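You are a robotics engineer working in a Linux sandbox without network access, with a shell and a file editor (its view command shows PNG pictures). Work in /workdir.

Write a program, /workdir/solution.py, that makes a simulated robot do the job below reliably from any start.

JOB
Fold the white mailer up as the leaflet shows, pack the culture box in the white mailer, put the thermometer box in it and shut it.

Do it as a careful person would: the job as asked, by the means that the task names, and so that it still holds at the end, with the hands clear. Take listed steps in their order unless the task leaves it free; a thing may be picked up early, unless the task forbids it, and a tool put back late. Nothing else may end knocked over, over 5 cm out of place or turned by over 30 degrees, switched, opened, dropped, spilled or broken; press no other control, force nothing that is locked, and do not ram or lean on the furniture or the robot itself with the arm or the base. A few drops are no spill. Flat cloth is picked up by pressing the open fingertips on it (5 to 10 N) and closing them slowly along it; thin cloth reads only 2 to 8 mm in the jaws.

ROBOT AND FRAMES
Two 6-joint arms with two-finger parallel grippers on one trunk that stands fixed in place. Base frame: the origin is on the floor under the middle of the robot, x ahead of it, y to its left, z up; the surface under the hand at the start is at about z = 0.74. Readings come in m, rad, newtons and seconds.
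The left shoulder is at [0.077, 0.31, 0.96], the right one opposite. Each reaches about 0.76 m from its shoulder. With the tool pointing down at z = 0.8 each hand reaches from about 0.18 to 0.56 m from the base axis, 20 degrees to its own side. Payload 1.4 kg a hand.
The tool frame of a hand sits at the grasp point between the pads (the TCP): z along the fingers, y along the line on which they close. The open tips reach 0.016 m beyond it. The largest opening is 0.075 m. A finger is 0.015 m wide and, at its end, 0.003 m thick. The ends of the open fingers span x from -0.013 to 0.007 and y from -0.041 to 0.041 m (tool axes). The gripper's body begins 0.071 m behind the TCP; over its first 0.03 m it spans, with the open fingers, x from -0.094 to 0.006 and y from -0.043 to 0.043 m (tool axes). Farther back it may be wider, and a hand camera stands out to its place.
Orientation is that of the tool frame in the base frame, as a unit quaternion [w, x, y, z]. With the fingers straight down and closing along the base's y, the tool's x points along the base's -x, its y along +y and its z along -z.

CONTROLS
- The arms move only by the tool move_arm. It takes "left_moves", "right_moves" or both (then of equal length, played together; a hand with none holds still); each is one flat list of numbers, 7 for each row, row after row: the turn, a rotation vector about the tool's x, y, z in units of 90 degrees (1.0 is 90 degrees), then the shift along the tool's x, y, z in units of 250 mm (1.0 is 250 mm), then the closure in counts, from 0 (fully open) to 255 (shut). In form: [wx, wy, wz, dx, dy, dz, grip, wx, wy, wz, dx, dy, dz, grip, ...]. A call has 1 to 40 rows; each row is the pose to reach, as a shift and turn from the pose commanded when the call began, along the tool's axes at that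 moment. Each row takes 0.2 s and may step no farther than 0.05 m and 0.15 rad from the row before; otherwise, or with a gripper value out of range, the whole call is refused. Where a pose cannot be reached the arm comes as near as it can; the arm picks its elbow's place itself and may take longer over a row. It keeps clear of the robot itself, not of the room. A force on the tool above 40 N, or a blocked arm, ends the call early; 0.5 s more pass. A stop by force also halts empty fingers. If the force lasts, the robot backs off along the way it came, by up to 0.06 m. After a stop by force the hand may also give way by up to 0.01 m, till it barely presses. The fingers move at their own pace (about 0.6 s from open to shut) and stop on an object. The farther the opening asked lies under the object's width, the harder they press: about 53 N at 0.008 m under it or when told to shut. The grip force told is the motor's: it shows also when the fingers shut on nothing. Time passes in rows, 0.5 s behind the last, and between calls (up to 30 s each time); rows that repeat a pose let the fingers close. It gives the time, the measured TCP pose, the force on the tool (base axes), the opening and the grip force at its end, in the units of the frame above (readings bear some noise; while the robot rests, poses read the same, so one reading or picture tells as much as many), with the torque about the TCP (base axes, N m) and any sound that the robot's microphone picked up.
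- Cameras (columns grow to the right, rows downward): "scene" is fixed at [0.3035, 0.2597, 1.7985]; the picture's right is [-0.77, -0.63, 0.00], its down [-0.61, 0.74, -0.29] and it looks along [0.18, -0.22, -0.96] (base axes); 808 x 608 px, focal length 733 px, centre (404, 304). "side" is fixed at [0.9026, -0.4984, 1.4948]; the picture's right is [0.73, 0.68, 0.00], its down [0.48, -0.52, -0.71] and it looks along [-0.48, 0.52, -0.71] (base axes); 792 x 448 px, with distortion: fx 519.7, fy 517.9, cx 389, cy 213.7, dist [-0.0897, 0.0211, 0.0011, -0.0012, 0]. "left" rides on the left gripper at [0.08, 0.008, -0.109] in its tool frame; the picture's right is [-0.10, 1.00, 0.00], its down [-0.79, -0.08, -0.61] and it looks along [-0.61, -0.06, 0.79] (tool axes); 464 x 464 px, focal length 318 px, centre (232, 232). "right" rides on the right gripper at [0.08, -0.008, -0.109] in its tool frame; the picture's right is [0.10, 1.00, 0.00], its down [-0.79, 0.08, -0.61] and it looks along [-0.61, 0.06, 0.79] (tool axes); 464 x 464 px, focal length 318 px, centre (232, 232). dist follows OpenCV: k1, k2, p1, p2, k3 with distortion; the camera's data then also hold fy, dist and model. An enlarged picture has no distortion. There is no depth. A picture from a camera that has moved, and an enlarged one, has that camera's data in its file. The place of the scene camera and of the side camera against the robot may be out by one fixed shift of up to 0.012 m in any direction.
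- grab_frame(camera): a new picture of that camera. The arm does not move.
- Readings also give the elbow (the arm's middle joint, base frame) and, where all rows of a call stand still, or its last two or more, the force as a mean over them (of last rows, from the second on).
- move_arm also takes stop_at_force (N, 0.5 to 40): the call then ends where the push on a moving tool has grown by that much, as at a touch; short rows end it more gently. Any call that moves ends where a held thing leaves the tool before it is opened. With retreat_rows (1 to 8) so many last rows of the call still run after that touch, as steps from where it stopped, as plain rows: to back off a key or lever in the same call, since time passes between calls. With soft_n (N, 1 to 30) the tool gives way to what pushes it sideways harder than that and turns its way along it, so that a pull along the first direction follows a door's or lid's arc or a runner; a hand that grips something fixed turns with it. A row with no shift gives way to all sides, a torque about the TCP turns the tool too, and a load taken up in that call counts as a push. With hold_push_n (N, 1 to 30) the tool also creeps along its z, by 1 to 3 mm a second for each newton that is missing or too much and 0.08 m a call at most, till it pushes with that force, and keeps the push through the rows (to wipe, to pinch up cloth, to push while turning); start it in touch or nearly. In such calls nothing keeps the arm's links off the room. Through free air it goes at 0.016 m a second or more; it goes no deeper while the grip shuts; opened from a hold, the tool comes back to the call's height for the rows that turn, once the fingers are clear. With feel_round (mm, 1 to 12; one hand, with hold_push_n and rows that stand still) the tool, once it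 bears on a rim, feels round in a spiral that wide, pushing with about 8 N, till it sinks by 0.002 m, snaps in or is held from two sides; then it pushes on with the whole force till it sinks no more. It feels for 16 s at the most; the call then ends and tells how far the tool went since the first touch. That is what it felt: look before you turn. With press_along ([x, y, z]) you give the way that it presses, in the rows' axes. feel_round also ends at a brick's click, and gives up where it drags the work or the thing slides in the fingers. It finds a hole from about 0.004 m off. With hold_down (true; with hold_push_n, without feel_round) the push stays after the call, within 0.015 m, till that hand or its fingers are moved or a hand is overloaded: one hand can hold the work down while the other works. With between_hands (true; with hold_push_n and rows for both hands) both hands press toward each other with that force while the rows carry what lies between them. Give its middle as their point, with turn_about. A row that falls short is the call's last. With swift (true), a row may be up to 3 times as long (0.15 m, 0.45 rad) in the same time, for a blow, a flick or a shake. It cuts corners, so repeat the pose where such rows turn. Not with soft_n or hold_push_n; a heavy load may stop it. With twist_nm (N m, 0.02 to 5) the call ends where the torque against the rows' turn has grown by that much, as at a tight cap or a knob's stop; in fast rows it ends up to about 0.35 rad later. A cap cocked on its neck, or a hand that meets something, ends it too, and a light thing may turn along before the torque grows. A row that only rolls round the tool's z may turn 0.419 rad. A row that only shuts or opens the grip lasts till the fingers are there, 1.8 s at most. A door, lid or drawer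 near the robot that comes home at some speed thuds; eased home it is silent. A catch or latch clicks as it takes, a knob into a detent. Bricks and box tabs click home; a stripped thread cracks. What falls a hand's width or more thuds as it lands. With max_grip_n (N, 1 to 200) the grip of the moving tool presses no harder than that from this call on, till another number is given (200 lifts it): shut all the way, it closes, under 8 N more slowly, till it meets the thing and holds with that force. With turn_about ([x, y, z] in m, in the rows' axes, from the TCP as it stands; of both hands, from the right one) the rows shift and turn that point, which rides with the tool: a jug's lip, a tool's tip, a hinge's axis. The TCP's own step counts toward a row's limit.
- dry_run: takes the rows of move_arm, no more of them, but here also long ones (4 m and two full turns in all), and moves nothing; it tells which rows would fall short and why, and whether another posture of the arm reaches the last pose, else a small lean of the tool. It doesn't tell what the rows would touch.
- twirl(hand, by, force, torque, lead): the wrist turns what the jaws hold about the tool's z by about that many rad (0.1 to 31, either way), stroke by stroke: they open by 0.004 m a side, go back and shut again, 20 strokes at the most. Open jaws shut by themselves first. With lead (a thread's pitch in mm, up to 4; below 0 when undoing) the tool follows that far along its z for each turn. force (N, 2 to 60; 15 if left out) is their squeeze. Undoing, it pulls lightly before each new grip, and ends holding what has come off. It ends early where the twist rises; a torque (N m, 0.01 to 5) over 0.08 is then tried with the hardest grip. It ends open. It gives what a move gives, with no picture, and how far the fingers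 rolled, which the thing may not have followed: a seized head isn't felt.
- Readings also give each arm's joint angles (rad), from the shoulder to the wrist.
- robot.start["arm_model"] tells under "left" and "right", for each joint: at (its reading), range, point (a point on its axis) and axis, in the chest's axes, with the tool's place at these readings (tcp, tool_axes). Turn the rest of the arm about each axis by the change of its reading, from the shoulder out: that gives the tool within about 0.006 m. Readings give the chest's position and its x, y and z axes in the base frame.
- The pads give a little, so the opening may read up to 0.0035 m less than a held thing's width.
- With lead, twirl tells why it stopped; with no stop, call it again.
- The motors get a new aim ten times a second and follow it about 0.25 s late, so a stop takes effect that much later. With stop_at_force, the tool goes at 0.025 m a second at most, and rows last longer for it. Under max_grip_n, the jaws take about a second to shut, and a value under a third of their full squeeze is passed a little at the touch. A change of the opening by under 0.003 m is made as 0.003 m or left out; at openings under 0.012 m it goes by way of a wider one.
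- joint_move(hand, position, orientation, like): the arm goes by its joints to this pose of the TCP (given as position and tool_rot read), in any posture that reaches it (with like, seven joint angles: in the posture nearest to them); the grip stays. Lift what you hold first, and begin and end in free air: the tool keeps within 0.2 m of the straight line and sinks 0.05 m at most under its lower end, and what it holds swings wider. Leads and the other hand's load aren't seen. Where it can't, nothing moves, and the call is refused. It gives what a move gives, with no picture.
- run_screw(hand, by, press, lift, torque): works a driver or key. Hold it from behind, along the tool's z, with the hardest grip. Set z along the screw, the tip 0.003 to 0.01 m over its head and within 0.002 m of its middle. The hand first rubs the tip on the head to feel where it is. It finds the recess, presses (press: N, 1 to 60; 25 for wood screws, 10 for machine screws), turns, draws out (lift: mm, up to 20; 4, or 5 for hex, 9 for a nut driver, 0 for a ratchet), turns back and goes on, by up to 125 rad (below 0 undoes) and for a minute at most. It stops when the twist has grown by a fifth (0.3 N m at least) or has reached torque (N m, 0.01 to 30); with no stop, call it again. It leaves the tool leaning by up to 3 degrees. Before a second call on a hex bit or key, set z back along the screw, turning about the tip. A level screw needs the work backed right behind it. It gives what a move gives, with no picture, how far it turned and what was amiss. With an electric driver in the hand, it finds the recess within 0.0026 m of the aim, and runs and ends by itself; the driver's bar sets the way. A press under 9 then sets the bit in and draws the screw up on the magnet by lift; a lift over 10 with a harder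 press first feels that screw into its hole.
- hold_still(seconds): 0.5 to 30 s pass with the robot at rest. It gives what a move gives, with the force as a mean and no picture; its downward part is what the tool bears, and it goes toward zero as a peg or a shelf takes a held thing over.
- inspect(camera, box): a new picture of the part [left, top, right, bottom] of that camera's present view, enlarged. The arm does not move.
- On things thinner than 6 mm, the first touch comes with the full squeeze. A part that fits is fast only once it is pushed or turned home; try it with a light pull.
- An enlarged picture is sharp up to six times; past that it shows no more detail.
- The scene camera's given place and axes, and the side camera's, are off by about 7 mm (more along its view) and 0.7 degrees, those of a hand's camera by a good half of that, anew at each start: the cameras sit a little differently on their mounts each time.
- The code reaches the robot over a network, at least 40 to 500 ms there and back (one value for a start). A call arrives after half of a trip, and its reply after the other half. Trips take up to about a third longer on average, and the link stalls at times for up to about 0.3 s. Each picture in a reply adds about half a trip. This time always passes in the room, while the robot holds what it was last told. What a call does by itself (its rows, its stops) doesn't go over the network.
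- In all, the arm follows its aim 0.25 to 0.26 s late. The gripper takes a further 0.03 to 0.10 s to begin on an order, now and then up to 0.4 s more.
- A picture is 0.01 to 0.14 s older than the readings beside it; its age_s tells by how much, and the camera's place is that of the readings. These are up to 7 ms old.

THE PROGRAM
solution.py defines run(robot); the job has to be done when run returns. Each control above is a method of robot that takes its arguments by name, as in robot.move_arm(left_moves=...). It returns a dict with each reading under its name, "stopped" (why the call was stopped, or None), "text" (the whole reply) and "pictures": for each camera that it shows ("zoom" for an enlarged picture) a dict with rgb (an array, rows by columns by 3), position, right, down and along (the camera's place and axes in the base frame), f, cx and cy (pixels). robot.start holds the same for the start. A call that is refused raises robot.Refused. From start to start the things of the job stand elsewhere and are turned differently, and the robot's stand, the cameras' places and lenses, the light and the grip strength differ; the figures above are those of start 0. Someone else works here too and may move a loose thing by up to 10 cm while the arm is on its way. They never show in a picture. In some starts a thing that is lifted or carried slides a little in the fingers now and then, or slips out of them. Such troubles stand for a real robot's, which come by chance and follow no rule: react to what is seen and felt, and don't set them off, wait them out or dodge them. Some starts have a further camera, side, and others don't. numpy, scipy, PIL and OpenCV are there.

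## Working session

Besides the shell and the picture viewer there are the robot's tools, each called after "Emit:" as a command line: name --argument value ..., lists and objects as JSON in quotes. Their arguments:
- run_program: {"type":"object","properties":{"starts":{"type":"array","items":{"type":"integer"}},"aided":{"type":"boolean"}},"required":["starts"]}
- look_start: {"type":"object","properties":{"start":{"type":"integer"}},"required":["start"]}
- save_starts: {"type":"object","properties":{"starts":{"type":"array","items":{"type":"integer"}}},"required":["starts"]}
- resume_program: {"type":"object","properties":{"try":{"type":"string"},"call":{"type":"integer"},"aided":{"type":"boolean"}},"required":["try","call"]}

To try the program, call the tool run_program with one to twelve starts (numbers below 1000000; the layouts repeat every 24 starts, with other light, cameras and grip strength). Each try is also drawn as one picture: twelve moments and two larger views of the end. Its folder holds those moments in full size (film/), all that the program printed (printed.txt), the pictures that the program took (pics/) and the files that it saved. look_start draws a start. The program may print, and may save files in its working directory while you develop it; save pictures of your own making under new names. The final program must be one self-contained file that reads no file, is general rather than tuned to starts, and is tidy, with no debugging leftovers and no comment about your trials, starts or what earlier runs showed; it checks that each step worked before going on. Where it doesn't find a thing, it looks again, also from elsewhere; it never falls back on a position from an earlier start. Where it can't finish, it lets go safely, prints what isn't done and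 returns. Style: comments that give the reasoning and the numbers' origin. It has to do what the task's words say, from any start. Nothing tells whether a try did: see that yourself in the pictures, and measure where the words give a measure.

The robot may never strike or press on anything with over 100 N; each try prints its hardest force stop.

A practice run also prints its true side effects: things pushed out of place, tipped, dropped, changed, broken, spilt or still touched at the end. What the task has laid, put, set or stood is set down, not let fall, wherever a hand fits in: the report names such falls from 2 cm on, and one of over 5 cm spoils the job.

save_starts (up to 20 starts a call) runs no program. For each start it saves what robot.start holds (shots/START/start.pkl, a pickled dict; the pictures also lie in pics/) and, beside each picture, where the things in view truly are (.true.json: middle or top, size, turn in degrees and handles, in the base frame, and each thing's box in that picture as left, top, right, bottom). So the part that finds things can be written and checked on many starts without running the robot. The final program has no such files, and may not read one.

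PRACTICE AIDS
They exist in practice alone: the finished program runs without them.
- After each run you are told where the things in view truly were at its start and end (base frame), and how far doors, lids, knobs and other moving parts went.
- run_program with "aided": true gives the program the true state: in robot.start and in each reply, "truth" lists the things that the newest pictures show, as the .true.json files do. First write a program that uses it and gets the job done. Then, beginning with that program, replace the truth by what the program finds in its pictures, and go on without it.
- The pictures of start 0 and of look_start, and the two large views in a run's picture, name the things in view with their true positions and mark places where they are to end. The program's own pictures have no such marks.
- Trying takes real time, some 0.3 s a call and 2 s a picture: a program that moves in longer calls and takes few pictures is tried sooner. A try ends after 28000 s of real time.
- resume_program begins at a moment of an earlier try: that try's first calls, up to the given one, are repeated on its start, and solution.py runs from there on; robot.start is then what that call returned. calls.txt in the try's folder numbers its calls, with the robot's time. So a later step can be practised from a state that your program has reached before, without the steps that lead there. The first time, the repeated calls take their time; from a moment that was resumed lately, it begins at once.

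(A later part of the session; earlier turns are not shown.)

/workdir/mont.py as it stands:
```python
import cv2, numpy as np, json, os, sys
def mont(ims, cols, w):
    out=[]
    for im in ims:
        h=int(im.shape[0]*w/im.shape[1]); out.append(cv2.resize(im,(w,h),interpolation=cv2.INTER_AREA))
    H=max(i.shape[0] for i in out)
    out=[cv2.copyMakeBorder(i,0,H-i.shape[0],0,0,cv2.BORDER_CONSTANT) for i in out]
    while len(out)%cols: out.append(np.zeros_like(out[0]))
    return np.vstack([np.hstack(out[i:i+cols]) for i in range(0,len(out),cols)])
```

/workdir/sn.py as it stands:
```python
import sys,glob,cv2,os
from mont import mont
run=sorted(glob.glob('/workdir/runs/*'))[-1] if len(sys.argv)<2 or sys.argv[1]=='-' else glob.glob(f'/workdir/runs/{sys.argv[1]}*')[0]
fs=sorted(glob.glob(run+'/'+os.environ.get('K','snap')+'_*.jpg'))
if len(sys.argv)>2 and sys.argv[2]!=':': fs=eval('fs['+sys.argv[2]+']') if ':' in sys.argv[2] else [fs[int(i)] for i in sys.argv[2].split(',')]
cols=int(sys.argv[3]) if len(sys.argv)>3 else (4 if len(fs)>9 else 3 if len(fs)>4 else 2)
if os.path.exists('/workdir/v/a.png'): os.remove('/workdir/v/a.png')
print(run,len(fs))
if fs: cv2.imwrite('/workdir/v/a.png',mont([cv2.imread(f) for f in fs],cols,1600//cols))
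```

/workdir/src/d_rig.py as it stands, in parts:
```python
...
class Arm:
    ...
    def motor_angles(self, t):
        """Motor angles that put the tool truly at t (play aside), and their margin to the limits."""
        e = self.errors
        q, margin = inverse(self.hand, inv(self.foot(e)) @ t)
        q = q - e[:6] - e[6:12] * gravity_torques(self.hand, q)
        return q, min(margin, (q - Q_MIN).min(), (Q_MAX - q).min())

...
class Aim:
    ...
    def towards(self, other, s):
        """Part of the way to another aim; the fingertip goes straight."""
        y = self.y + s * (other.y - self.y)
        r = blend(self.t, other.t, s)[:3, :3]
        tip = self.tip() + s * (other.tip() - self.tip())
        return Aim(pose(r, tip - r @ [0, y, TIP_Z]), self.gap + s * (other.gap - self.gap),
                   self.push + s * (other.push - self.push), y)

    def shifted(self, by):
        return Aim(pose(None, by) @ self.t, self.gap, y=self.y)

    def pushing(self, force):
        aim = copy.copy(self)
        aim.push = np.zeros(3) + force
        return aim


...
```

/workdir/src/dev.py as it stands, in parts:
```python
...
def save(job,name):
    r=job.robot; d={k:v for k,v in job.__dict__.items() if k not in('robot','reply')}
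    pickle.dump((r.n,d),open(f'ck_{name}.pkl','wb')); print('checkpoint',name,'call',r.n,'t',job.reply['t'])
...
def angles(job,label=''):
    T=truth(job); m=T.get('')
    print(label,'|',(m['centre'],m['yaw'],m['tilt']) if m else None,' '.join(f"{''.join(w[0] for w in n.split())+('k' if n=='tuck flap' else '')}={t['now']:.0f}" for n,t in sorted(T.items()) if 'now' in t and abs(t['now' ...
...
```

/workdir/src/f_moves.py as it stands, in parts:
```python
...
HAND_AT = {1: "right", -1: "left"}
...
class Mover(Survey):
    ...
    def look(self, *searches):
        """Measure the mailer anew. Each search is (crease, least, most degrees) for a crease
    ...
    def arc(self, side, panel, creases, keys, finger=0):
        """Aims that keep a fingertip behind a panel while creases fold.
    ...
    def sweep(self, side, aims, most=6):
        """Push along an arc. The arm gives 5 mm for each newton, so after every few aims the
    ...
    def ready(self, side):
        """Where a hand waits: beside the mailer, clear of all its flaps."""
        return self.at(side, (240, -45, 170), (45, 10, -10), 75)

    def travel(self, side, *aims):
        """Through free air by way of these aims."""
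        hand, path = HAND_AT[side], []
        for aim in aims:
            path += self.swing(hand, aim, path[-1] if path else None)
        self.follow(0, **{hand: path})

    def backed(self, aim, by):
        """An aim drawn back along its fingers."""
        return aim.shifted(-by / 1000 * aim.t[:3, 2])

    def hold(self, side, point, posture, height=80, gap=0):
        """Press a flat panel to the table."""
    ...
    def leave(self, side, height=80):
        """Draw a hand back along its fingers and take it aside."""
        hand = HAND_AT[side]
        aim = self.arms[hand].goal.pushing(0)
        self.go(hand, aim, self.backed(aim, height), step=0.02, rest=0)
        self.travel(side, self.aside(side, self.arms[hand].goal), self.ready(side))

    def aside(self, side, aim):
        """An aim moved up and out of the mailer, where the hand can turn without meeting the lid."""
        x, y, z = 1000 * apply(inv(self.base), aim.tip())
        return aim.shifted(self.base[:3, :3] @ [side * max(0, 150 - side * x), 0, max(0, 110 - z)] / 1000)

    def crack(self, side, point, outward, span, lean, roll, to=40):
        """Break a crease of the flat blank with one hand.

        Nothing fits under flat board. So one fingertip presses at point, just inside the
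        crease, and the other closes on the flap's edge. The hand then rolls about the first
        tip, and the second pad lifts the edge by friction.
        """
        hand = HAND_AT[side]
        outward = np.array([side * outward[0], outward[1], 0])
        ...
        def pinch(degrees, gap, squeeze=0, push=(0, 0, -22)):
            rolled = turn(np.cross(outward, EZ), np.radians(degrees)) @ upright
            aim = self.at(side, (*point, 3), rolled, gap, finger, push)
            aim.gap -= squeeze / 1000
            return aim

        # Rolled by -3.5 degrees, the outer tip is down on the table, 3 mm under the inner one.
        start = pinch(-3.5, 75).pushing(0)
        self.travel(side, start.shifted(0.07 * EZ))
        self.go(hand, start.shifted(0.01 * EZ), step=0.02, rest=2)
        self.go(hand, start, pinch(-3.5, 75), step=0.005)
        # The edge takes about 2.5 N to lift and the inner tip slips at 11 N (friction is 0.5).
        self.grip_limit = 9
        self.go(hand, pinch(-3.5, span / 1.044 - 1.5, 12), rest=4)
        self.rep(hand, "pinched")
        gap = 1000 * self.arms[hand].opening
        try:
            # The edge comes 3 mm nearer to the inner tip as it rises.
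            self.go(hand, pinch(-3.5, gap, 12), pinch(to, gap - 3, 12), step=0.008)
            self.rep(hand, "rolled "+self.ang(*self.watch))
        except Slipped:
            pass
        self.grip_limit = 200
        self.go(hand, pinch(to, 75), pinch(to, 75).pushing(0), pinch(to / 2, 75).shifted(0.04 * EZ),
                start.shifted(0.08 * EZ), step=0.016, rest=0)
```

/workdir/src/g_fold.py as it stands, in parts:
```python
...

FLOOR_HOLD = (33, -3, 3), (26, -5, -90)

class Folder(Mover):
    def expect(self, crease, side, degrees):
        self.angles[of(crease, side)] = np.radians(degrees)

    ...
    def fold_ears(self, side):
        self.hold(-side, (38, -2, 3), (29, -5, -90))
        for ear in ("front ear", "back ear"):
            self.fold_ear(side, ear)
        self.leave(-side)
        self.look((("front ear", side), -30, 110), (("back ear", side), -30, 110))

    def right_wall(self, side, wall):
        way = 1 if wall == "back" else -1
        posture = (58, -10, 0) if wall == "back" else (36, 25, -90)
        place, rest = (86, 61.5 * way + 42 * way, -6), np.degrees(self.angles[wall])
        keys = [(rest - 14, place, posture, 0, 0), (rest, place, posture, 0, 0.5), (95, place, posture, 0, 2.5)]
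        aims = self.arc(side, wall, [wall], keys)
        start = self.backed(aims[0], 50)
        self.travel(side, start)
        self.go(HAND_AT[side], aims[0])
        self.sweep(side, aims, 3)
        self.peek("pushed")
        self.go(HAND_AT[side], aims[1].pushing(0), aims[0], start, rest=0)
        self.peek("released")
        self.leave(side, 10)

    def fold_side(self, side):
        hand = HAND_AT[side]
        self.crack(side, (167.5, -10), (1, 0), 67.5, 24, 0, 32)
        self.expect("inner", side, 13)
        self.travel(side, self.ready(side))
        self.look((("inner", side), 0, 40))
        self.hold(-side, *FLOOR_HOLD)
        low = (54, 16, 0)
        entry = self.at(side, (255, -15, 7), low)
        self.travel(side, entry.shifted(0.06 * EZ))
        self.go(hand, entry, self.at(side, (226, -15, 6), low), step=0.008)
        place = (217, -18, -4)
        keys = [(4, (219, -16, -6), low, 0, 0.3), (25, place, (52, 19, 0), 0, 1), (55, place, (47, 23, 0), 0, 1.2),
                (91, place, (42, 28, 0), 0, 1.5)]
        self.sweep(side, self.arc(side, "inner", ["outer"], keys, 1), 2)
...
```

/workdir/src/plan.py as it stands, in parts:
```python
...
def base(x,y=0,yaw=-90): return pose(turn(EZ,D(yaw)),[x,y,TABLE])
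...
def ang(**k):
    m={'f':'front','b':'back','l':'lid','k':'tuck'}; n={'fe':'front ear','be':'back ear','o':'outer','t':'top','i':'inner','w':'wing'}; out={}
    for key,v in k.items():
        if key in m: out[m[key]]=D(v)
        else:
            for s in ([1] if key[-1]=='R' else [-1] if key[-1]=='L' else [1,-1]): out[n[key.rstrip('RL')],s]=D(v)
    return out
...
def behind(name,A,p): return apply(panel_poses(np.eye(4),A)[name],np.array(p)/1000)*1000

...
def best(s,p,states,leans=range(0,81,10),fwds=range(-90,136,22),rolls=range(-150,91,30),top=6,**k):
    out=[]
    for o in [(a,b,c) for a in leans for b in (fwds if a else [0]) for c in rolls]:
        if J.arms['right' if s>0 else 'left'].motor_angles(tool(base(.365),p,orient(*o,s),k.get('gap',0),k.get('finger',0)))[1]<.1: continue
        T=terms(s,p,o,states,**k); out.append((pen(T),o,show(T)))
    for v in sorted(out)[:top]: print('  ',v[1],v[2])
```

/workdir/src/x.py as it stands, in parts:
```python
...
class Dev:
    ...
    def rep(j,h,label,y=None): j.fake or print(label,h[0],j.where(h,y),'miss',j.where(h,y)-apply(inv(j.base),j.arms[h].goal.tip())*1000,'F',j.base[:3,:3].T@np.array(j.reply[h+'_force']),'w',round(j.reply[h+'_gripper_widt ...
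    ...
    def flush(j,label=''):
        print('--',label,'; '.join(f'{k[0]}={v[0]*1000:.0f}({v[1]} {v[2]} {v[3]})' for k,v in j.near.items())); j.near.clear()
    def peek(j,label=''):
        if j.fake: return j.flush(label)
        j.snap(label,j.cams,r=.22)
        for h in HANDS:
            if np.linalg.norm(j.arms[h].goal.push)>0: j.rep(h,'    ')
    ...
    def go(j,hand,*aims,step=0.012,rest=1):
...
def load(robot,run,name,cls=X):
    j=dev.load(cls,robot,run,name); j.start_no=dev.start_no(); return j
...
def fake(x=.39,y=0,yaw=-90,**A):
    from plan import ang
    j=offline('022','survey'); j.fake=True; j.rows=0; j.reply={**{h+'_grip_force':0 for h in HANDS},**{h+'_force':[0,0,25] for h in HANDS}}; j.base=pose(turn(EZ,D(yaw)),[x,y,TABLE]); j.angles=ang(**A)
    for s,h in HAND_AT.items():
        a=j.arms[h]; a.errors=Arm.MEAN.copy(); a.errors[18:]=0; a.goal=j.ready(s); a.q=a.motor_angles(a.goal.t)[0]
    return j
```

```bash
cd /workdir; cat /tmp/p5.py; cat > /tmp/p7.py <<'E'
import sys; sys.path.insert(0,'/workdir/src')
from plan import *
S=[ang(f=90,b=91,l=2,fe=90,be=90,w=20,o=90,t=90,i=90)]
# other hand: ear ops and side ops (mirrored)
def oth(name,A,p,o,g=0,f=0):
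    q=behind((name,-1),A,(-p[0],p[1],p[2])); return (q,o,g,-f)
others=[oth('front ear',ang(f=89,fe=161),(145,-84,-6),(38,-17,-95)),oth('back ear',ang(b=86,be=161),(145,84,-6),(51,68,-30)),oth('inner',ang(o=91,t=90,i=90),(213,-16,0),(26,90,0),9,1),oth('inner',ang(o=91,t=45,i=45),(218,-18,-1),(29,52,0),52,1)]
for p in [(35,-5,3),(35,-15,3),(45,-10,3),(30,5,3)]:
    print(p); best(1,p,S,leans=range(10,41,5),fwds=range(-30,61,10),rolls=range(-120,-59,15),top=4,others=others)
E
time python /tmp/p7.py
```

```text
import sys; sys.path.insert(0,'/workdir/src')
from plan import *
A0=dict(f=82,b=84,fe=90,be=90,wR=18)
hold=[((-35,-5,3),(22,15,-60),0,0)]
if sys.argv[1]=='h':
    for st in (dict(),dict(oL=90,tL=90,iL=90)):
        print(st); best(-1,(-35,-5,3),[ang(**A0,**st)],leans=range(10,45,8),fwds=range(-30,61,15),rolls=range(-120,61,30),others=[((55,-20,70),(25,50,0),.054,1),((95,-20,20),(20,80,0),.01,1)])
else:
    K=[]
    for o,f,g,po in [(2,7,0,(57,10,0)),(25,7,0,(60,15,0)),(55,7,0,(55,20,0)),(91,10,0,(45,30,0)),(91,25,.05,(35,40,0)),(91,45,.054,(27,50,0)),(91,67,.042,(20,80,0)),(91,90,.01,(20,90,0))]:
        A=ang(**A0,oR=o,tR=f,iR=f); K.append((behind(('inner',1),A,(218,-20,-4 if not g else -1)),po,[A],dict(gap=g,finger=1,skip=(('inner',1),('outer',1),('top',1)),under=-.01)))
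    tune(1,K,others=hold)
    for k in K: print(k[1],show(terms(1,k[0],k[1],k[2],**k[3],others=hold)))
(35, -5, 3)
   (30, 0, -90) hands=10 front=7 wing+=10 lid=10
   (35, 0, -90) wing+=5 top+=6 inner+=6 front=7 hands=18 front ear+=10 lid=10 outer+=11 back ear+=11
   (30, 10, -90) hands=9 front=4
   (35, 30, -75) front=1 hands=14 inner+=7 top+=9 outer+=9
(35, -15, 3)
   (30, 0, -90) hands=10 front=7
   (35, 0, -90) front=5 top+=6 inner+=6 front ear+=10 hands=18 outer+=11 back ear+=12
   (30, 20, -75) hands=10 front=7 inner+=9 top+=9 outer+=10
   (30, 10, -90) hands=9 front=5
(45, -10, 3)
   (25, 0, -90) hands=11 front=11
   (30, 0, -90) inner+=6 top+=6 front=8 front ear+=10 back ear+=10 outer+=11 hands=19 wing+=11
   (25, 10, -90) hands=10 front=8
   (30, 30, -75) front=5 inner+=6 top+=7 hands=16 outer+=10
(30, 5, 3)
   (35, 10, -90) hands=13 front=8 inner+=9 top+=10 wing+=10
   (35, 20, -90) front=0 hands=10 inner+=10 top+=11
   (30, 10, -90) hands=5 front=10 lid=11 wing+=12
   (40, 10, -90) inner+=1 top+=2 front ear+=5 front=6 outer+=6 wing+=9 back ear+=10
real	0m25.662s
user	0m25.523s
sys	0m0.140s
```

```bash
cd /workdir; python - <<'E'
import re
p='src/g_fold.py'; s=open(p).read()
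s=s.replace("FLOOR_HOLD = (33, -3, 3), (26, -5, -90)","FLOOR_HOLD = (42, -11, 3), (28, 0, -90)")
s=s.replace("self.hold(-side, (38, -2, 3), (29, -5, -90))","self.hold(-side, *FLOOR_HOLD)")
open(p,'w').write(s)
E
cat > solution.py <<'E'
import sys; sys.path.insert(0,'/workdir/src')
from x import *
def run(robot):
    j=load(robot,'037','back'); j.watch=(); j.cams=('side',)
    j.fold_ears(1); j.fold_ears(-1); dev.save(j,'ears')
    j.fold_side(1); dev.save(j,'side')
E
```

```text
(no output)
```

Emit:
resume_program --try "runs/037_start12" --call 142 --aided true

```text
start 12: the program ran to its end; ended at 530 s after 157 calls; force stops 0; side effects: none; picture: runs/038_start12/film.png
truly, at the start (base frame, m): white mailer middle [0.395, 0.006, 0.741], turned -90.0 degrees; culture box middle [0.415, 0.313, 0.749], turned 2.0 degrees; white mailer inside top [0.399, 0.006, 0.743], turned -90.0 degrees; thermometer box middle [0.505, -0.293, 0.749], turned -89.0 degrees; white mailer right front ear middle [0.304, -0.122, 0.741], turned to -0.0 degrees (shut 90.0, open 0.0); white mailer left inner wall middle [0.395, 0.21, 0.741], turned to 0.0 degrees (shut 90.0, open 0.0); white mailer left wall top middle [0.395, 0.175, 0.741], turned to 0.0 degrees (shut 90.0, open 0.0); white mailer left outer wall middle [0.395, 0.141, 0.741], turned to 0.0 degrees (shut 90.0, open 0.0); white mailer right outer wall middle [0.396, -0.129, 0.741], turned to 0.0 degrees (shut 90.0, open 0.0); white mailer left front ear middle [0.303, 0.133, 0.741], turned to -0.0 degrees (shut 90.0, open 0.0); white mailer right wall top middle [0.396, -0.164, 0.741], turned to 0.0 degrees (shut 90.0, open 0.0); white mailer front wall middle [0.303, 0.005, 0.741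], turned to 0.0 degrees (shut 90.0, open 0.0); white mailer right inner wall middle [0.396, -0.199, 0.741], turned to 0.0 degrees (shut 90.0, open 0.0); white mailer left back ear middle [0.487, 0.133, 0.741], turned to 0.0 degrees (shut 90.0, open 0.0); white mailer right back ear middle [0.487, -0.121, 0.741], turned to 0.0 degrees (shut 90.0, open 0.0); white mailer back wall middle [0.488, 0.006, 0.741], turned to -0.0 degrees (shut 90.0, open 0.0)
truly, at the end (base frame, m): white mailer middle [0.403, 0.003, 0.741], turned -90.0 degrees; culture box middle [0.415, 0.313, 0.749], turned 2.0 degrees; white mailer inside top [0.407, 0.003, 0.743], turned -90.0 degrees; thermometer box middle [0.505, -0.293, 0.749], turned -89.0 degrees; white mailer right inner wall middle [0.402, -0.201, 0.742], turned to -0.1 degrees (shut 90.0, open 0.0); white mailer left inner wall middle [0.404, 0.207, 0.742], turned to 0.3 degrees (shut 90.0, open 0.0); white mailer right wall top middle [0.402, -0.167, 0.742], turned to 0.0 degrees (shut 90.0, open 0.0); white mailer left wall top middle [0.404, 0.173, 0.742], turned to -0.3 degrees (shut 90.0, open 0.0); white mailer right lid wing middle [0.499, -0.112, 0.861], turned to 18.1 degrees (shut 90.0, open 0.0); white mailer right front ear middle [0.366, -0.098, 0.774], turned to 87.3 degrees (shut 90.0, open 0.0); white mailer left front ear middle [0.367, 0.104, 0.774], turned to 87.9 degrees (shut 90.0, open 0.0); white mailer left lid wing middle [0.507, 0.118, 0.858], turned to 0.0 degrees (shut 90.0, open 0.0); white mailer right outer wall middle [0.403, -0.132, 0.742], turned to 0.0 degrees (shut 90.0, open 0.0); white mailer left outer wall middle [0.404, 0.138, 0.742], turned to 0.0 degrees (shut 90.0, open 0.0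); white mailer right back ear middle [0.448, -0.099, 0.779], turned to 85.4 degrees (shut 90.0, open 0.0); white mailer left back ear middle [0.449, 0.105, 0.779], turned to 83.8 degrees (shut 90.0, open 0.0)
truly, parts that move: white mailer right front ear turns from 90 (shut) to 0 (open) degrees: -0 at the start, -78.9 to 158.5 on the way, 87.3 at the end; white mailer left inner wall turns from 90 (shut) to 0 (open) degrees: 0 at the start, 0 to 0.3 on the way, 0.3 at the end; white mailer left wall top turns from 90 (shut) to 0 (open) degrees: 0 at the start, -0.3 to 0 on the way, -0.3 at the end; white mailer left outer wall turns from 90 (shut) to 0 (open) degrees: 0 at the start, -0.1 to 1.8 on the way, 0 at the end; white mailer right outer wall turns from 90 (shut) to 0 (open) degrees: 0 at the start, 0 to 0.1 on the way, 0 at the end; white mailer left front ear turns from 90 (shut) to 0 (open) degrees: -0 at the start, -78.9 to 159.3 on the way, 87.9 at the end; white mailer right wall top turns from 90 (shut) to 0 (open) degrees: 0 at the start, 0 to 0.3 on the way, 0 at the end; white mailer front wall turns from 90 (shut) to 0 (open) degrees: 0 at the start, 0 to 161.5 on the way, 85.3 at the end
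F [-1.3 -1.9  0.4] w 0.0 36.0
     r [ 49.4 -12.8  -1.3] miss [ 7.4 -1.8 -4.3] F [ 2.6 -3.  29.7] w 0.0 40.7
ear over | ([0.403, 0.004, 0.741], -90.0, 0) bw=70 fw=79 lbe=153 lfe=88 l=-2 rbe=85 rfe=72
     l [-58.3  51.5  32.4] miss [1.6 3.3 2.6] F [-1.7 -2.2  2.4] w 0.0 37.0
     r [ 50.9 -11.2  -1.7] miss [ 8.9 -0.2 -4.7] F [ 2.5 -3.3 30.7] w 0.0 39.8
fold_ears89 | 0.95 moved 0,4,-1.6 front=79 back=70 feR=71 beR=85 wR=18 feL=88 beL=83
checkpoint ears call 248 t 451.0
pinched r [176.2 -15.6  -0.1] miss [ 8.7 -5.6 -3.1] F [ 1.2 -3.6 29.8] w 67.1 7.3
rolled  @0.403,0.003,-90 r [164.5 -11.4   0.3] miss [-3.  -1.4 -2.7] F [-0.1 -1.3 25.3] w 52.3 0.0
fold_side111 | 0.95 moved 1,-0,0.1 front=79 back=71 tR=-7(0!) iR=7(0!) feR=87 beR=85 wR=19 feL=88 beL=83
outer up | ([0.403, 0.003, 0.741], -90.0, 0) bw=71 fw=79 lbe=84 lfe=88 rbe=85 rfe=87 rlw=18
     l [-49.5 -16.9  -3.6] miss [-7.5 -5.9 -6.6] F [-1.5 -1.  30.6] w 0.0 34.8
     r [106.1 -18.2 115. ] miss [-0.5 -0.2 -0.3] F [-0.1  0.5 -1.3] w 0.0 40.3
level | ([0.403, 0.003, 0.741], -90.0, 0) bw=71 fw=85 lbe=84 lfe=88 rbe=85 rfe=87 rlw=18
     l [-49.8 -16.7  -3.7] miss [-7.8 -5.7 -6.7] F [-2.6 -2.4 30.9] w 0.0 34.9
     r [ 55.5 -22.3  64.1] miss [ 3.1 -4.3 -6.7] F [ 1.1 -1.7  0.4] w 52.6 0.1
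down 56 | ([0.403, 0.003, 0.741], -90.0, 0) bw=71 fw=85 lbe=84 lfe=88 rbe=85 rfe=87 rlw=18
     l [-49.8 -16.7  -3.7] miss [-7.8 -5.7 -6.7] F [-1.3 -2.1 30.3] w 0.0 34.7
     r [ 71.7 -28.1  36.3] miss [ 17.6 -10.1 -16.6] F [ 0.  -0.6  1.1] w 46.8 0.1
down 67 | ([0.403, 0.003, 0.741], -90.0, 0) bw=71 fw=85 lbe=84 lfe=88 rbe=85 rfe=87 rlw=18
     l [-49.8 -16.7  -3.7] miss [-7.8 -5.7 -6.7] F [-2.  -1.8 32.4] w 0.0 35.6
     r [ 76.3 -20.1  29.4] miss [13.9 -2.1 -7.6] F [ 2.4 -1.7  0.5] w 39.0 0.1
down 80 | ([0.403, 0.003, 0.741], -90.0, 0) bw=71 fw=85 lbe=84 lfe=88 rbe=85 rfe=87 rlw=18
     l [-49.8 -16.7  -3.7] miss [-7.8 -5.7 -6.7] F [-2.  -1.3 31.1] w 0.0 34.7
down 90 | ([0.403, 0.003, 0.741], -90.0, 0) bw=71 fw=85 lbe=84 lfe=88 rbe=85 rfe=87 rlw=18
     l [-49.8 -16.7  -3.7] miss [-7.8 -5.7 -6.7] F [-1.9 -0.5 30.5] w 0.0 35.0
pinched | ([0.403, 0.003, 0.741], -90.0, 0) bw=71 fw=85 lbe=84 lfe=88 rbe=85 rfe=90 rlw=18
     l [-49.8 -16.7  -3.7] miss [-7.8 -5.7 -6.7] F [-2.2 -2.4 30.4] w 0.0 34.5
pinched r [100.4 -15.7  22.1] miss [ 1.   0.3 -2.3] F [ 2.6 -2.8  0.2] w 2.3 26.9
fold_side142 | 0.87 moved -0,0,-0.1 front=85 back=71 oR=23(0!) tR=89(0!) iR=91(-0!) feR=87 beR=85 wR=18 feL=88 beL=83
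checkpoint side call 299 t 529.3
```

```bash
cd /workdir; python - <<'E'
p='src/f_moves.py'; s=open(p).read()
old=s[s.index("        self.go(hand, start, pinch(-3.5, 75), step=0.005)"):s.index("        except Slipped:")]
new='''        self.go(hand, start, pinch(-3.5, 75, push=(0, 0, -8)), step=0.005)
        # The edge takes about 2.5 N to lift and the inner tip slips at 11 N (friction is 0.5).
        self.grip_limit = 9
        gap = span / 1.044 - 1.5
        self.go(hand, pinch(-3.5, gap, push=(0, 0, -8)), rest=3)
        self.rep(hand, "closed")
        self.go(hand, pinch(-3.5, gap), pinch(-3.5, gap, 12), rest=2)
        self.rep(hand, "pinched")
        gap = 1000 * self.arms[hand].opening
        try:
            # The edge comes 3 mm nearer to the inner tip as it rises.
            self.go(hand, pinch(-3.5, gap, 12), pinch(3, gap, 12), step=0.002, rest=0)
            self.rep(hand, "lifted "+self.ang(*self.watch))
            self.go(hand, pinch(to / 2, gap - 1.5, 12), step=0.008, rest=0)
            self.rep(hand, "half "+self.ang(*self.watch))
            self.go(hand, pinch(to, gap - 3, 12), step=0.008)
            self.rep(hand, "rolled "+self.ang(*self.watch))
'''
s=s.replace(old,new)
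old=s[s.index("        return aim.shifted(self.base[:3, :3] @ [side * max(0, 150"):s.index("    def crack")]
new='''        aim = aim.shifted(self.base[:3, :3] @ [side * max(0, 150 - side * x), 0, max(0, 110 - z)] / 1000)
        while self.arms[HAND_AT[side]].motor_angles(aim.t)[1] < min(0.08, self.margin(side, self.ready(side)) - 0.01):
            aim = aim.towards(self.ready(side), 0.15)
        return aim

    def margin(self, side, aim):
        return self.arms[HAND_AT[side]].motor_angles(aim.t)[1]

'''
s=s.replace(old,new).replace("while self.arms[HAND_AT[side]].motor_angles(aim.t)[1] <","while self.margin(side, aim) <")
open(p,'w').write(s)
p='src/g_fold.py'; s=open(p).read()
s=s.replace("self.crack(side, (167.5, -10), (1, 0), 67.5, 24, 0, 32)","self.crack(side, (167.5, -5), (1, 0), 67.5, 24, 0, 32)")
s=s.replace('''        self.peek("pushed")
''','').replace('''        self.peek("released")
        self.leave(side, 10)''','''        self.expect(wall, side, 85)
        self.leave(side, 30)''')
open(p,'w').write(s)
E
cat > /tmp/p6.py <<'E'
import sys; sys.path.insert(0,'/workdir/src')
from x import *
for x in (.345,.40):
    print('x',x)
    j=fake(x,f=79,b=70,fe=88,be=85,wR=18)
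    j.hold(1,*FLOOR_HOLD); j.flush('hold'); j.right_wall(-1,'front'); j.flush('f'); j.right_wall(-1,'back'); j.flush('b'); j.leave(1)
    j.crack(-1, (167.5, -5), (1, 0), 67.5, 24, 0, 32); j.flush('c')
E
python /tmp/p6.py
cat > solution.py <<'E'
import sys; sys.path.insert(0,'/workdir/src')
from x import *
def run(robot):
    j=load(robot,'038','ears'); j.watch=(); j.cams=('side',)
    j.hold(1,*FLOOR_HOLD); j.right_wall(-1,'front'); j.right_wall(-1,'back'); j.leave(1); j.look(); dev.save(j,'walls')
    j.watch=('right inner wall','right wall top')
    j.fold_side(1); dev.save(j,'side')
E
```

```text
x 0.345
-- hold 
-- f l:front=-3(f+tip right_wall99 front65); l:front ear-=-1(f+1 right_wall99 front65); l:front=0(f+1 sweep76 ); l:front ear-=5(f+tip sweep76 front90)
-- b l:wing-=-12(rail right_wall99 back56); l:back=-3(f-tip right_wall99 back56); l:back ear-=-3(f-tip right_wall101 back63)
-- c l:front ear-=0(rail crack167 ); l:back ear-=3(f-2 crack167 )
x 0.4
-- hold 
-- f l:front=-3(f+tip right_wall99 front65); l:front ear-=-1(f+1 right_wall99 front65); l:front=0(f+1 sweep76 ); l:front ear-=5(f+tip sweep76 front90)
!! reach 0.12 ('left', 11) of 12 call right_wall98
!! reach 0.15 ('left', 0) of 5 call right_wall99
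!! reach 0.12 ('left', 7) of 8 call right_wall101
!! reach 0.0 ('left', 2) of 3 call leave111
!! reach 0.04 ('left', 0) of 15 call leave112
-- b l:wing-=-12(rail right_wall99 back56); l:back=-3(f-tip right_wall99 back56); l:back ear-=-3(f-tip right_wall101 back63)
-- c l:front ear-=0(rail crack167 ); l:back ear-=3(f-2 crack167 )
```

```bash
cd /workdir; cat > /tmp/p7.py <<'E'
import sys; sys.path.insert(0,'/workdir/src')
from plan import *
hold=[((-42,-11,3),(28,0,-90),0,0)]
for name,pl in ((('wing',1),(128,185,-6)),(('wing',1),(112,155,-6)),('back',(86,104,-6))):
  for b in (55,94):
    A=ang(f=85,b=b,fe=88,be=88); p=behind(name,A,pl); print(name,b,p)
    best(1,p,[A],leans=range(30,91,10),fwds=range(-30,46,15),rolls=range(-90,61,30),top=3,others=hold,skip=(name,),xs=(.34,.40),back=.03)
E
time python /tmp/p7.py
```

```text
('wing', 1) 55 [128.  138.5  98.4]
   (30, 45, -90) 
   (30, 45, -60) 
   (40, 45, -60) 
('wing', 1) 94 [128.   60.4 125.2]
   (40, -15, -90) 
   (40, -15, 60) wing+=2
   (30, 0, 0) wing+=2
('wing', 1) 55 [112.  121.3  73.8]
   (30, 30, -90) 
   (30, 45, -90) 
   (30, 45, -60) 
('wing', 1) 94 [112.   62.5  95.3]
   (30, -15, -30) 
   (30, -15, 0) 
   (40, -15, -30) 
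back 55 [86. 92. 32.]
   (70, 30, 30) back ear+=2 back=-1
   (50, 30, 60) back ear+=1 back=-1 lid=12
   (60, 30, 30) back ear+=2 back=-1 wing+=8
back 94 [86.  66.  44.4]
   (50, -15, 30) back ear+=7 wing+=10
   (50, -15, 0) back ear+=8 lid=9 wing+=10
   (40, -15, 0) back ear+=7 lid=8 wing+=9
real	0m7.014s
user	0m7.154s
sys	0m0.052s
```

```bash
cd /workdir; cat > /tmp/p7.py <<'E'
import sys; sys.path.insert(0,'/workdir/src')
from plan import *
hold=[((-42,-11,3),(28,0,-90),0,0)]
for name,pl in ((('wing',1),(132,190,-9)),(('wing',1),(110,155,-9))):
  for b in (58,94):
    A=ang(f=85,b=b,fe=88,be=88); p=behind(name,A,pl); print(name,b,p)
    best(1,p,[A],leans=range(50,91,10),fwds=range(-30,31,10),rolls=range(-30,61,30),top=4,others=hold,xs=(.34,.40),back=.03)
E
time python /tmp/p7.py
```

```text
('wing', 1) 58 [132.  138.5 104.9]
   (70, 30, -30) wing+=3
   (60, 0, 60) wing+=3
   (70, 10, 30) wing+=3
   (80, 20, 60) wing+=3
('wing', 1) 94 [132.   63.  130.4]
   (50, -10, 30) wing+=8 reach=20
   (70, 0, 0) wing+=7
   (60, 0, 0) wing+=7
   (50, 0, 0) wing+=7
('wing', 1) 58 [110.  120.   75.2]
   (60, 30, -30) wing+=-0
   (80, 30, 30) wing+=-1
   (70, 30, -30) wing+=-1
   (50, 30, -30) wing+=-1
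('wing', 1) 94 [110.   65.5  95.5]
   (50, -10, 0) wing+=9
   (60, -10, 0) wing+=8
   (60, -10, -30) wing+=6
   (60, -10, 30) wing+=6
real	0m2.403s
user	0m2.535s
sys	0m0.040s
```

```bash
cd /workdir; python - <<'E'
p='src/g_fold.py'; s=open(p).read()
old=s[s.index("    def right_wall"):s.index("    def fold_side")]
new='''    def right_wall(self, side, wall):
        rest = np.degrees(self.angles[wall])
        if wall == "back":
            place = (130, 188, -6)
            keys = [(rest - 7, place, (70, 15, 10), 0, 0), (rest, place, (69, 10, 10), 0, 0.2), (95, place, (66, 0, 10), 0, 0.8)]
        else:
            place, posture = (86, -104, -6), (36, 25, -90)
            keys = [(rest - 14, place, posture, 0, 0), (rest, place, posture, 0, 0.5), (95, place, posture, 0, 2.5)]
        aims = self.arc(side, "wing" if wall == "back" else wall, [wall], keys)
        start = self.backed(aims[0], 50)
        self.travel(side, start)
        self.go(HAND_AT[side], aims[0])
        self.sweep(side, aims, 1.5)
        self.go(HAND_AT[side], aims[1].pushing(0), start, step=0.016, rest=0)
        self.expect(wall, side, 85)
        self.travel(side, self.aside(side, start), self.ready(side))

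'''
s=s.replace(old,new)
open(p,'w').write(s)
E
python /tmp/p6.py
```

```text
x 0.345
-- hold 
-- f l:front=-3(f+tip right_wall102 front65); l:front ear-=-1(f+tip right_wall102 front65); l:front=1(f+1 sweep76 )
-- b l:wing-=-3(f-tip sweep76 back76)
-- c l:front ear-=0(rail crack167 ); l:back ear-=3(f-2 crack167 )
x 0.4
-- hold 
-- f l:front=-3(f+tip right_wall102 front65); l:front ear-=-1(f+tip right_wall102 front65); l:front=1(f+1 sweep76 )
-- b l:wing-=-3(f-tip sweep76 back76)
-- c l:front ear-=0(rail crack167 ); l:back ear-=3(f-2 crack167 )
```

Emit:
resume_program --try "runs/038_start12" --call 248 --aided true

```text
start 12: the program ran to its end; ended at 585 s after 79 calls; force stops 0; side effects: none; picture: runs/039_start12/film.png
truly, at the start (base frame, m): white mailer middle [0.395, 0.006, 0.741], turned -90.0 degrees; culture box middle [0.415, 0.313, 0.749], turned 2.0 degrees; white mailer inside top [0.399, 0.006, 0.743], turned -90.0 degrees; thermometer box middle [0.505, -0.293, 0.749], turned -89.0 degrees; white mailer right front ear middle [0.304, -0.122, 0.741], turned to -0.0 degrees (shut 90.0, open 0.0); white mailer left inner wall middle [0.395, 0.21, 0.741], turned to 0.0 degrees (shut 90.0, open 0.0); white mailer left wall top middle [0.395, 0.175, 0.741], turned to 0.0 degrees (shut 90.0, open 0.0); white mailer left outer wall middle [0.395, 0.141, 0.741], turned to 0.0 degrees (shut 90.0, open 0.0); white mailer right outer wall middle [0.396, -0.129, 0.741], turned to 0.0 degrees (shut 90.0, open 0.0); white mailer left front ear middle [0.303, 0.133, 0.741], turned to -0.0 degrees (shut 90.0, open 0.0); white mailer right wall top middle [0.396, -0.164, 0.741], turned to 0.0 degrees (shut 90.0, open 0.0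); white mailer front wall middle [0.303, 0.005, 0.741], turned to 0.0 degrees (shut 90.0, open 0.0); white mailer right inner wall middle [0.396, -0.199, 0.741], turned to 0.0 degrees (shut 90.0, open 0.0); white mailer left back ear middle [0.487, 0.133, 0.741], turned to 0.0 degrees (shut 90.0, open 0.0); white mailer right back ear middle [0.487, -0.121, 0.741], turned to 0.0 degrees (shut 90.0, open 0.0); white mailer back wall middle [0.488, 0.006, 0.741], turned to -0.0 degrees (shut 90.0, open 0.0)
truly, at the end (base frame, m): white mailer middle [0.404, 0.001, 0.741], turned -90.0 degrees; culture box middle [0.415, 0.313, 0.749], turned 2.0 degrees; white mailer inside top [0.408, 0.001, 0.743], turned -90.0 degrees; thermometer box middle [0.505, -0.293, 0.749], turned -89.0 degrees; white mailer right wall top middle [0.404, -0.143, 0.794], turned to 14.0 degrees (shut 90.0, open 0.0); white mailer right inner wall middle [0.404, -0.12, 0.816], turned to 75.9 degrees (shut 90.0, open 0.0); white mailer right lid wing middle [0.473, -0.113, 0.865], turned to 18.1 degrees (shut 90.0, open 0.0); white mailer left lid wing middle [0.476, 0.116, 0.865], turned to 9.2 degrees (shut 90.0, open 0.0); white mailer left inner wall middle [0.404, 0.205, 0.742], turned to 0.3 degrees (shut 90.0, open 0.0); white mailer left wall top middle [0.404, 0.171, 0.742], turned to -0.3 degrees (shut 90.0, open 0.0); white mailer right outer wall middle [0.404, -0.122, 0.766], turned to 51.7 degrees (shut 90.0, open 0.0); white mailer right front ear middle [0.368, -0.1, 0.773], turned to 87.3 degrees (shut 90.0, open 0.0); white mailer left front ear middle [0.368, 0.102, 0.773], turned to 87.9 degrees (shut 90.0, open 0.0); white mailer left outer wall middle [0.404, 0.136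, 0.742], turned to 0.0 degrees (shut 90.0, open 0.0); white mailer right back ear middle [0.441, -0.101, 0.775], turned to 85.5 degrees (shut 90.0, open 0.0); white mailer left back ear middle [0.441, 0.104, 0.775], turned to 83.8 degrees (shut 90.0, open 0.0)
truly, parts that move: white mailer right front ear turns from 90 (shut) to 0 (open) degrees: -0 at the start, -40.4 to 158.5 on the way, 87.3 at the end; white mailer left inner wall turns from 90 (shut) to 0 (open) degrees: 0 at the start, 0 to 0.3 on the way, 0.3 at the end; white mailer left wall top turns from 90 (shut) to 0 (open) degrees: 0 at the start, -0.3 to 0 on the way, -0.3 at the end; white mailer left outer wall turns from 90 (shut) to 0 (open) degrees: 0 at the start, 0 to 0 on the way, 0 at the end; white mailer right outer wall turns from 90 (shut) to 0 (open) degrees: 0 at the start, -0.1 to 90.6 on the way, 51.7 at the end; white mailer left front ear turns from 90 (shut) to 0 (open) degrees: -0 at the start, -40.4 to 159.3 on the way, 87.9 at the end; white mailer right wall top turns from 90 (shut) to 0 (open) degrees: 0 at the start, -0.6 to 29.9 on the way, 14 at the end; white mailer front wall turns from 90 (shut) to 0 (open) degrees: 0 at the start, 0 to 92.2 on the way, 87.1 at the end
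82 rwt=8
     l [-50.2 -16.5  -4.5] miss [-8.2 -5.5 -7.5] F [-2.3 -2.4 30. ] w 0.0 36.0
     r [ 96.7 -20.5 114.2] miss [-0.4 -2.5 -1. ] F [ 1.7 -2.2  0.7] w 0.0 40.2
    riw=25.9 rwt=8.2 @0.403,0.001,-90 push [ 0.  -0.   2.3] miss [ 1.5 -2.9  3.6] F [-1.8  0.9  2.1]
    riw=34.7 rwt=13.4 @0.403,0.001,-90 push [ 0.1 -0.   1.6] miss [ 3.4 -1.   1.4] F [-1.8  0.5  2.5]
    riw=46.7 rwt=15.7 @0.403,0.001,-90 push [-0.2 -0.   1.4] miss [ 1.9 -0.1  1.3] F [-0.3  3.   2.6]
    riw=55.1 rwt=16.4 @0.403,0.001,-90 push [-0.5 -0.2  0.8] miss [ 0.4  2.9 -3.2] F [1.8 2.5 3.1]
    riw=62.0 rwt=16.8 @0.403,0.001,-90 push [-0.2 -0.1  1.9] miss [-1.8  3.  -7.7] F [3.3 4.3 9. ]
    riw=64.2 rwt=16.8 @0.403,0.001,-90 push [1.3 0.8 5.1] miss [ -2.4   3.4 -10.8] F [ 5.1  5.9 15.7]
    riw=64.2 rwt=16.8 @0.403,0.001,-90 push [1.6 0.9 5.9] miss [ -2.4   3.5 -10.8] F [ 5.1  6.9 16.7]
level | ([0.403, 0.001, 0.741], -90.0, 0) bw=83 fw=87 lbe=84 lfe=88 rbe=90 rfe=90 riw=64 rlw=18 row=90 rwt=17
     l [-49.7 -16.9  -4.5] miss [-7.7 -5.9 -7.5] F [-2.4 -3.1 30.2] w 0.0 35.4
     r [ 54.5 -14.5  81.7] miss [ 2.2  3.5 10.9] F [ 4.8 -6.9 16.8] w 50.3 0.0
down 56 | ([0.403, 0.001, 0.741], -90.0, 0) bw=83 fw=87 lbe=84 lfe=88 rbe=91 rfe=94 riw=70 rlw=18 row=90 rwt=17
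     l [-49.3 -16.1  -4.1] miss [-7.3 -5.1 -7.1] F [-1.  -2.6 28.8] w 0.0 35.5
     r [ 57.1 -14.6  76.3] miss [ 3.   3.4 23.5] F [ 5.5 -9.1 28.6] w 47.2 0.0
down 67 | ([0.403, 0.001, 0.741], -90.0, 0) bw=83 fw=87 lbe=84 lfe=88 rbe=92 rfe=95 riw=78 rlw=18 row=90 rwt=17
     l [-49.3 -16.1  -4.1] miss [-7.3 -5.1 -7.1] F [-1.6 -3.  30.8] w 0.0 36.0
     r [ 66.5 -12.6  68.9] miss [ 4.1  5.4 32. ] F [ 4.2 -9.8 26.4] w 39.4 0.0
down 80 | ([0.404, 0.001, 0.741], -90.0, 0) bw=83 fw=87 lbe=84 lfe=88 rbe=92 rfe=98 riw=93 rlw=18 row=91 rwt=18
     l [-49.6 -15.9  -4.2] miss [-7.6 -4.9 -7.2] F [-1.5 -2.2 29.4] w 0.0 35.4
down 90 | ([0.404, 0.001, 0.741], -90.0, 0) bw=83 fw=87 lbe=84 lfe=88 rbe=91 rfe=95 riw=126 rlw=18 row=90 rwt=16
     l [-49.6 -15.9  -4.2] miss [-7.6 -4.9 -7.2] F [-1.2 -3.5 31. ] w 0.0 34.9
pinched | ([0.404, 0.001, 0.741], -90.0, 0) bw=83 fw=87 lbe=84 lfe=88 rbe=90 rfe=90 riw=134 rlw=18 row=90 rwt=15
     l [-49.6 -15.9  -4.2] miss [-7.6 -4.9 -7.2] F [-1.  -1.7 30.8] w 0.0 35.7
pinched r [ 99.8 -12.1  62.7] miss [ 0.4  3.9 38.3] F [  2.  -11.6  27.7] w 7.8 22.6
fold_side144 | 0.87 moved -0,0,-0.0 front=87 back=84 oR=45(52!) tR=92(14!) iR=92(76!) feR=87 beR=86 wR=18 feL=88 beL=84 wL=9
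checkpoint side call 327 t 584.7
```

```bash
cd /workdir; cat runs/039_start12/printed.txt | cut -c1-200; python sn.py 039 : 3
```

```text
run5 | 0.94 moved -0,0,0.0 front=89 back=84 feR=71 beR=85 wR=18 feL=88 beL=84 wL=9
checkpoint walls call 273 t 498.6
closed r [174.5  -5.4   4.7] miss [ 7.  -0.4  1.7] F [ 1.9 -3.  15. ] w 63.2 4.2
pinched r [177.1 -10.3  -0.2] miss [ 9.6 -5.3 -3.2] F [ 0.8 -3.9 28.4] w 61.6 11.4
lifted riw=5.8 rwt=0.0 @0.403,0.001,-90 r [176.7  -8.8   0.6] miss [ 9.2 -3.8 -2.4] F [ 2.8 -3.7 28.8] w 61.2 10.1
half riw=18.0 rwt=2.0 @0.403,0.001,-90 r [174.8  -8.5   0.7] miss [ 7.3 -3.5 -2.3] F [ 2.8 -2.4 27.9] w 60.8 8.5
rolled riw=36.3 rwt=0.2 @0.403,0.001,-90 r [174.5  -6.5   3. ] miss [ 7.  -1.5 -0. ] F [ 0.6 -0.2 25.9] w 57.3 6.0
fold_side113 | 0.94 moved 3,0,0.2 front=90 back=83 iR=13 feR=83 beR=85 wR=18 feL=88 beL=84 wL=9
    riw=20.3 rwt=4.3 @0.403,0.001,-90 push [-0.  -0.   0.5] miss [ 3.5  3.5 -2.6] F [-1.5 -2.2  2.3]
    riw=25.9 rwt=8.2 @0.403,0.001,-90 push [-0.8 -0.1  1.2] miss [ 1.5  4.4 -0.2] F [-0.7 -3.3  2.3]
    riw=27.4 rwt=9.1 @0.403,0.001,-90 push [-0.8 -0.6  1.3] miss [-0.2  1.5 -0.4] F [ 0.3 -2.   3.1]
    riw=27.0 rwt=8.9 @0.403,0.001,-90 push [-0.5 -0.8  1.4] miss [-0.9 -0.4  1.7] F [ 0.4 -1.9  1.8]
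    riw=26.6 rwt=8.7 @0.403,0.001,-90 push [ 0.1 -1.   1.1] miss [ 0.4 -1.4  2. ] F [ 1.  -0.1  0.7]
    riw=26.2 rwt=8.4 @0.403,0.001,-90 push [ 0.2 -0.9  0.9] miss [ 0.3 -3.3  1.8] F [ 1.1 -0.3  0.5]
    riw=25.7 rwt=8.0 @0.403,0.001,-90 push [ 0.1 -0.7  0.8] miss [-0.6 -3.6  0.8] F [-0.2  2.9  1.9]
    riw=25.5 rwt=7.9 @0.403,0.001,-90 push [ 0.  -0.3  0.8] miss [-0.9 -2.5  0.7] F [-0.3  2.2  1.8]
outer up | ([0.403, 0.001, 0.741], -90.0, 0) bw=83 fw=87 lbe=84 lfe=88 rbe=88 rfe=89 riw=26 rlw=18 row=82 rwt=8
     l [-50.2 -16.5  -4.5] miss [-8.2 -5.5 -7.5] F [-2.3 -2.4 30. ] w 0.0 36.0
     r [ 96.7 -20.5 114.2] miss [-0.4 -2.5 -1. ] F [ 1.7 -2.2  0.7] w 0.0 40.2
    riw=25.9 rwt=8.2 @0.403,0.001,-90 push [ 0.  -0.   2.3] miss [ 1.5 -2.9  3.6] F [-1.8  0.9  2.1]
    riw=34.7 rwt=13.4 @0.403,0.001,-90 push [ 0.1 -0.   1.6] miss [ 3.4 -1.   1.4] F [-1.8  0.5  2.5]
    riw=46.7 rwt=15.7 @0.403,0.001,-90 push [-0.2 -0.   1.4] miss [ 1.9 -0.1  1.3] F [-0.3  3.   2.6]
    riw=55.1 rwt=16.4 @0.403,0.001,-90 push [-0.5 -0.2  0.8] miss [ 0.4  2.9 -3.2] F [1.8 2.5 3.1]
    riw=62.0 rwt=16.8 @0.403,0.001,-90 push [-0.2 -0.1  1.9] miss [-1.8  3.  -7.7] F [3.3 4.3 9. ]
    riw=64.2 rwt=16.8 @0.403,0.001,-90 push [1.3 0.8 5.1] miss [ -2.4   3.4 -10.8] F [ 5.1  5.9 15.7]
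    riw=64.2 rwt=16.8 @0.403,0.001,-90 push [1.6 0.9 5.9] miss [ -2.4   3.5 -10.8] F [ 5.1  6.9 16.7]
level | ([0.403, 0.001, 0.741], -90.0, 0) bw=83 fw=87 lbe=84 lfe=88 rbe=90 rfe=90 riw=64 rlw=18 row=90 rwt=17
     l [-49.7 -16.9  -4.5] miss [-7.7 -5.9 -7.5] F [-2.4 -3.1 30.2] w 0.0 35.4
     r [ 54.5 -14.5  81.7] miss [ 2.2  3.5 10.9] F [ 4.8 -6.9 16.8] w 50.3 0.0
down 56 | ([0.403, 0.001, 0.741], -90.0, 0) bw=83 fw=87 lbe=84 lfe=88 rbe=91 rfe=94 riw=70 rlw=18 row=90 rwt=17
     l [-49.3 -16.1  -4.1] miss [-7.3 -5.1 -7.1] F [-1.  -2.6 28.8] w 0.0 35.5
     r [ 57.1 -14.6  76.3] miss [ 3.   3.4 23.5] F [ 5.5 -9.1 28.6] w 47.2 0.0
down 67 | ([0.403, 0.001, 0.741], -90.0, 0) bw=83 fw=87 lbe=84 lfe=88 rbe=92 rfe=95 riw=78 rlw=18 row=90 rwt=17
     l [-49.3 -16.1  -4.1] miss [-7.3 -5.1 -7.1] F [-1.6 -3.  30.8] w 0.0 36.0
     r [ 66.5 -12.6  68.9] miss [ 4.1  5.4 32. ] F [ 4.2 -9.8 26.4] w 39.4 0.0
down 80 | ([0.404, 0.001, 0.741], -90.0, 0) bw=83 fw=87 lbe=84 lfe=88 rbe=92 rfe=98 riw=93 rlw=18 row=91 rwt=18
     l [-49.6 -15.9  -4.2] miss [-7.6 -4.9 -7.2] F [-1.5 -2.2 29.4] w 0.0 35.4
down 90 | ([0.404, 0.001, 0.741], -90.0, 0) bw=83 fw=87 lbe=84 lfe=88 rbe=91 rfe=95 riw=126 rlw=18 row=90 rwt=16
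     l [-49.6 -15.9  -4.2] miss [-7.6 -4.9 -7.2] F [-1.2 -3.5 31. ] w 0.0 34.9
pinched | ([0.404, 0.001, 0.741], -90.0, 0) bw=83 fw=87 lbe=84 lfe=88 rbe=90 rfe=90 riw=134 rlw=18 row=90 rwt=15
     l [-49.6 -15.9  -4.2] miss [-7.6 -4.9 -7.2] F [-1.  -1.7 30.8] w 0.0 35.7
pinched r [ 99.8 -12.1  62.7] miss [ 0.4  3.9 38.3] F [  2.  -11.6  27.7] w 7.8 22.6
fold_side144 | 0.87 moved -0,0,-0.0 front=87 back=84 oR=45(52!) tR=92(14!) iR=92(76!) feR=87 beR=86 wR=18 feL=88 beL=84 wL=9
checkpoint side call 327 t 584.7
/workdir/runs/039_start12 7
```

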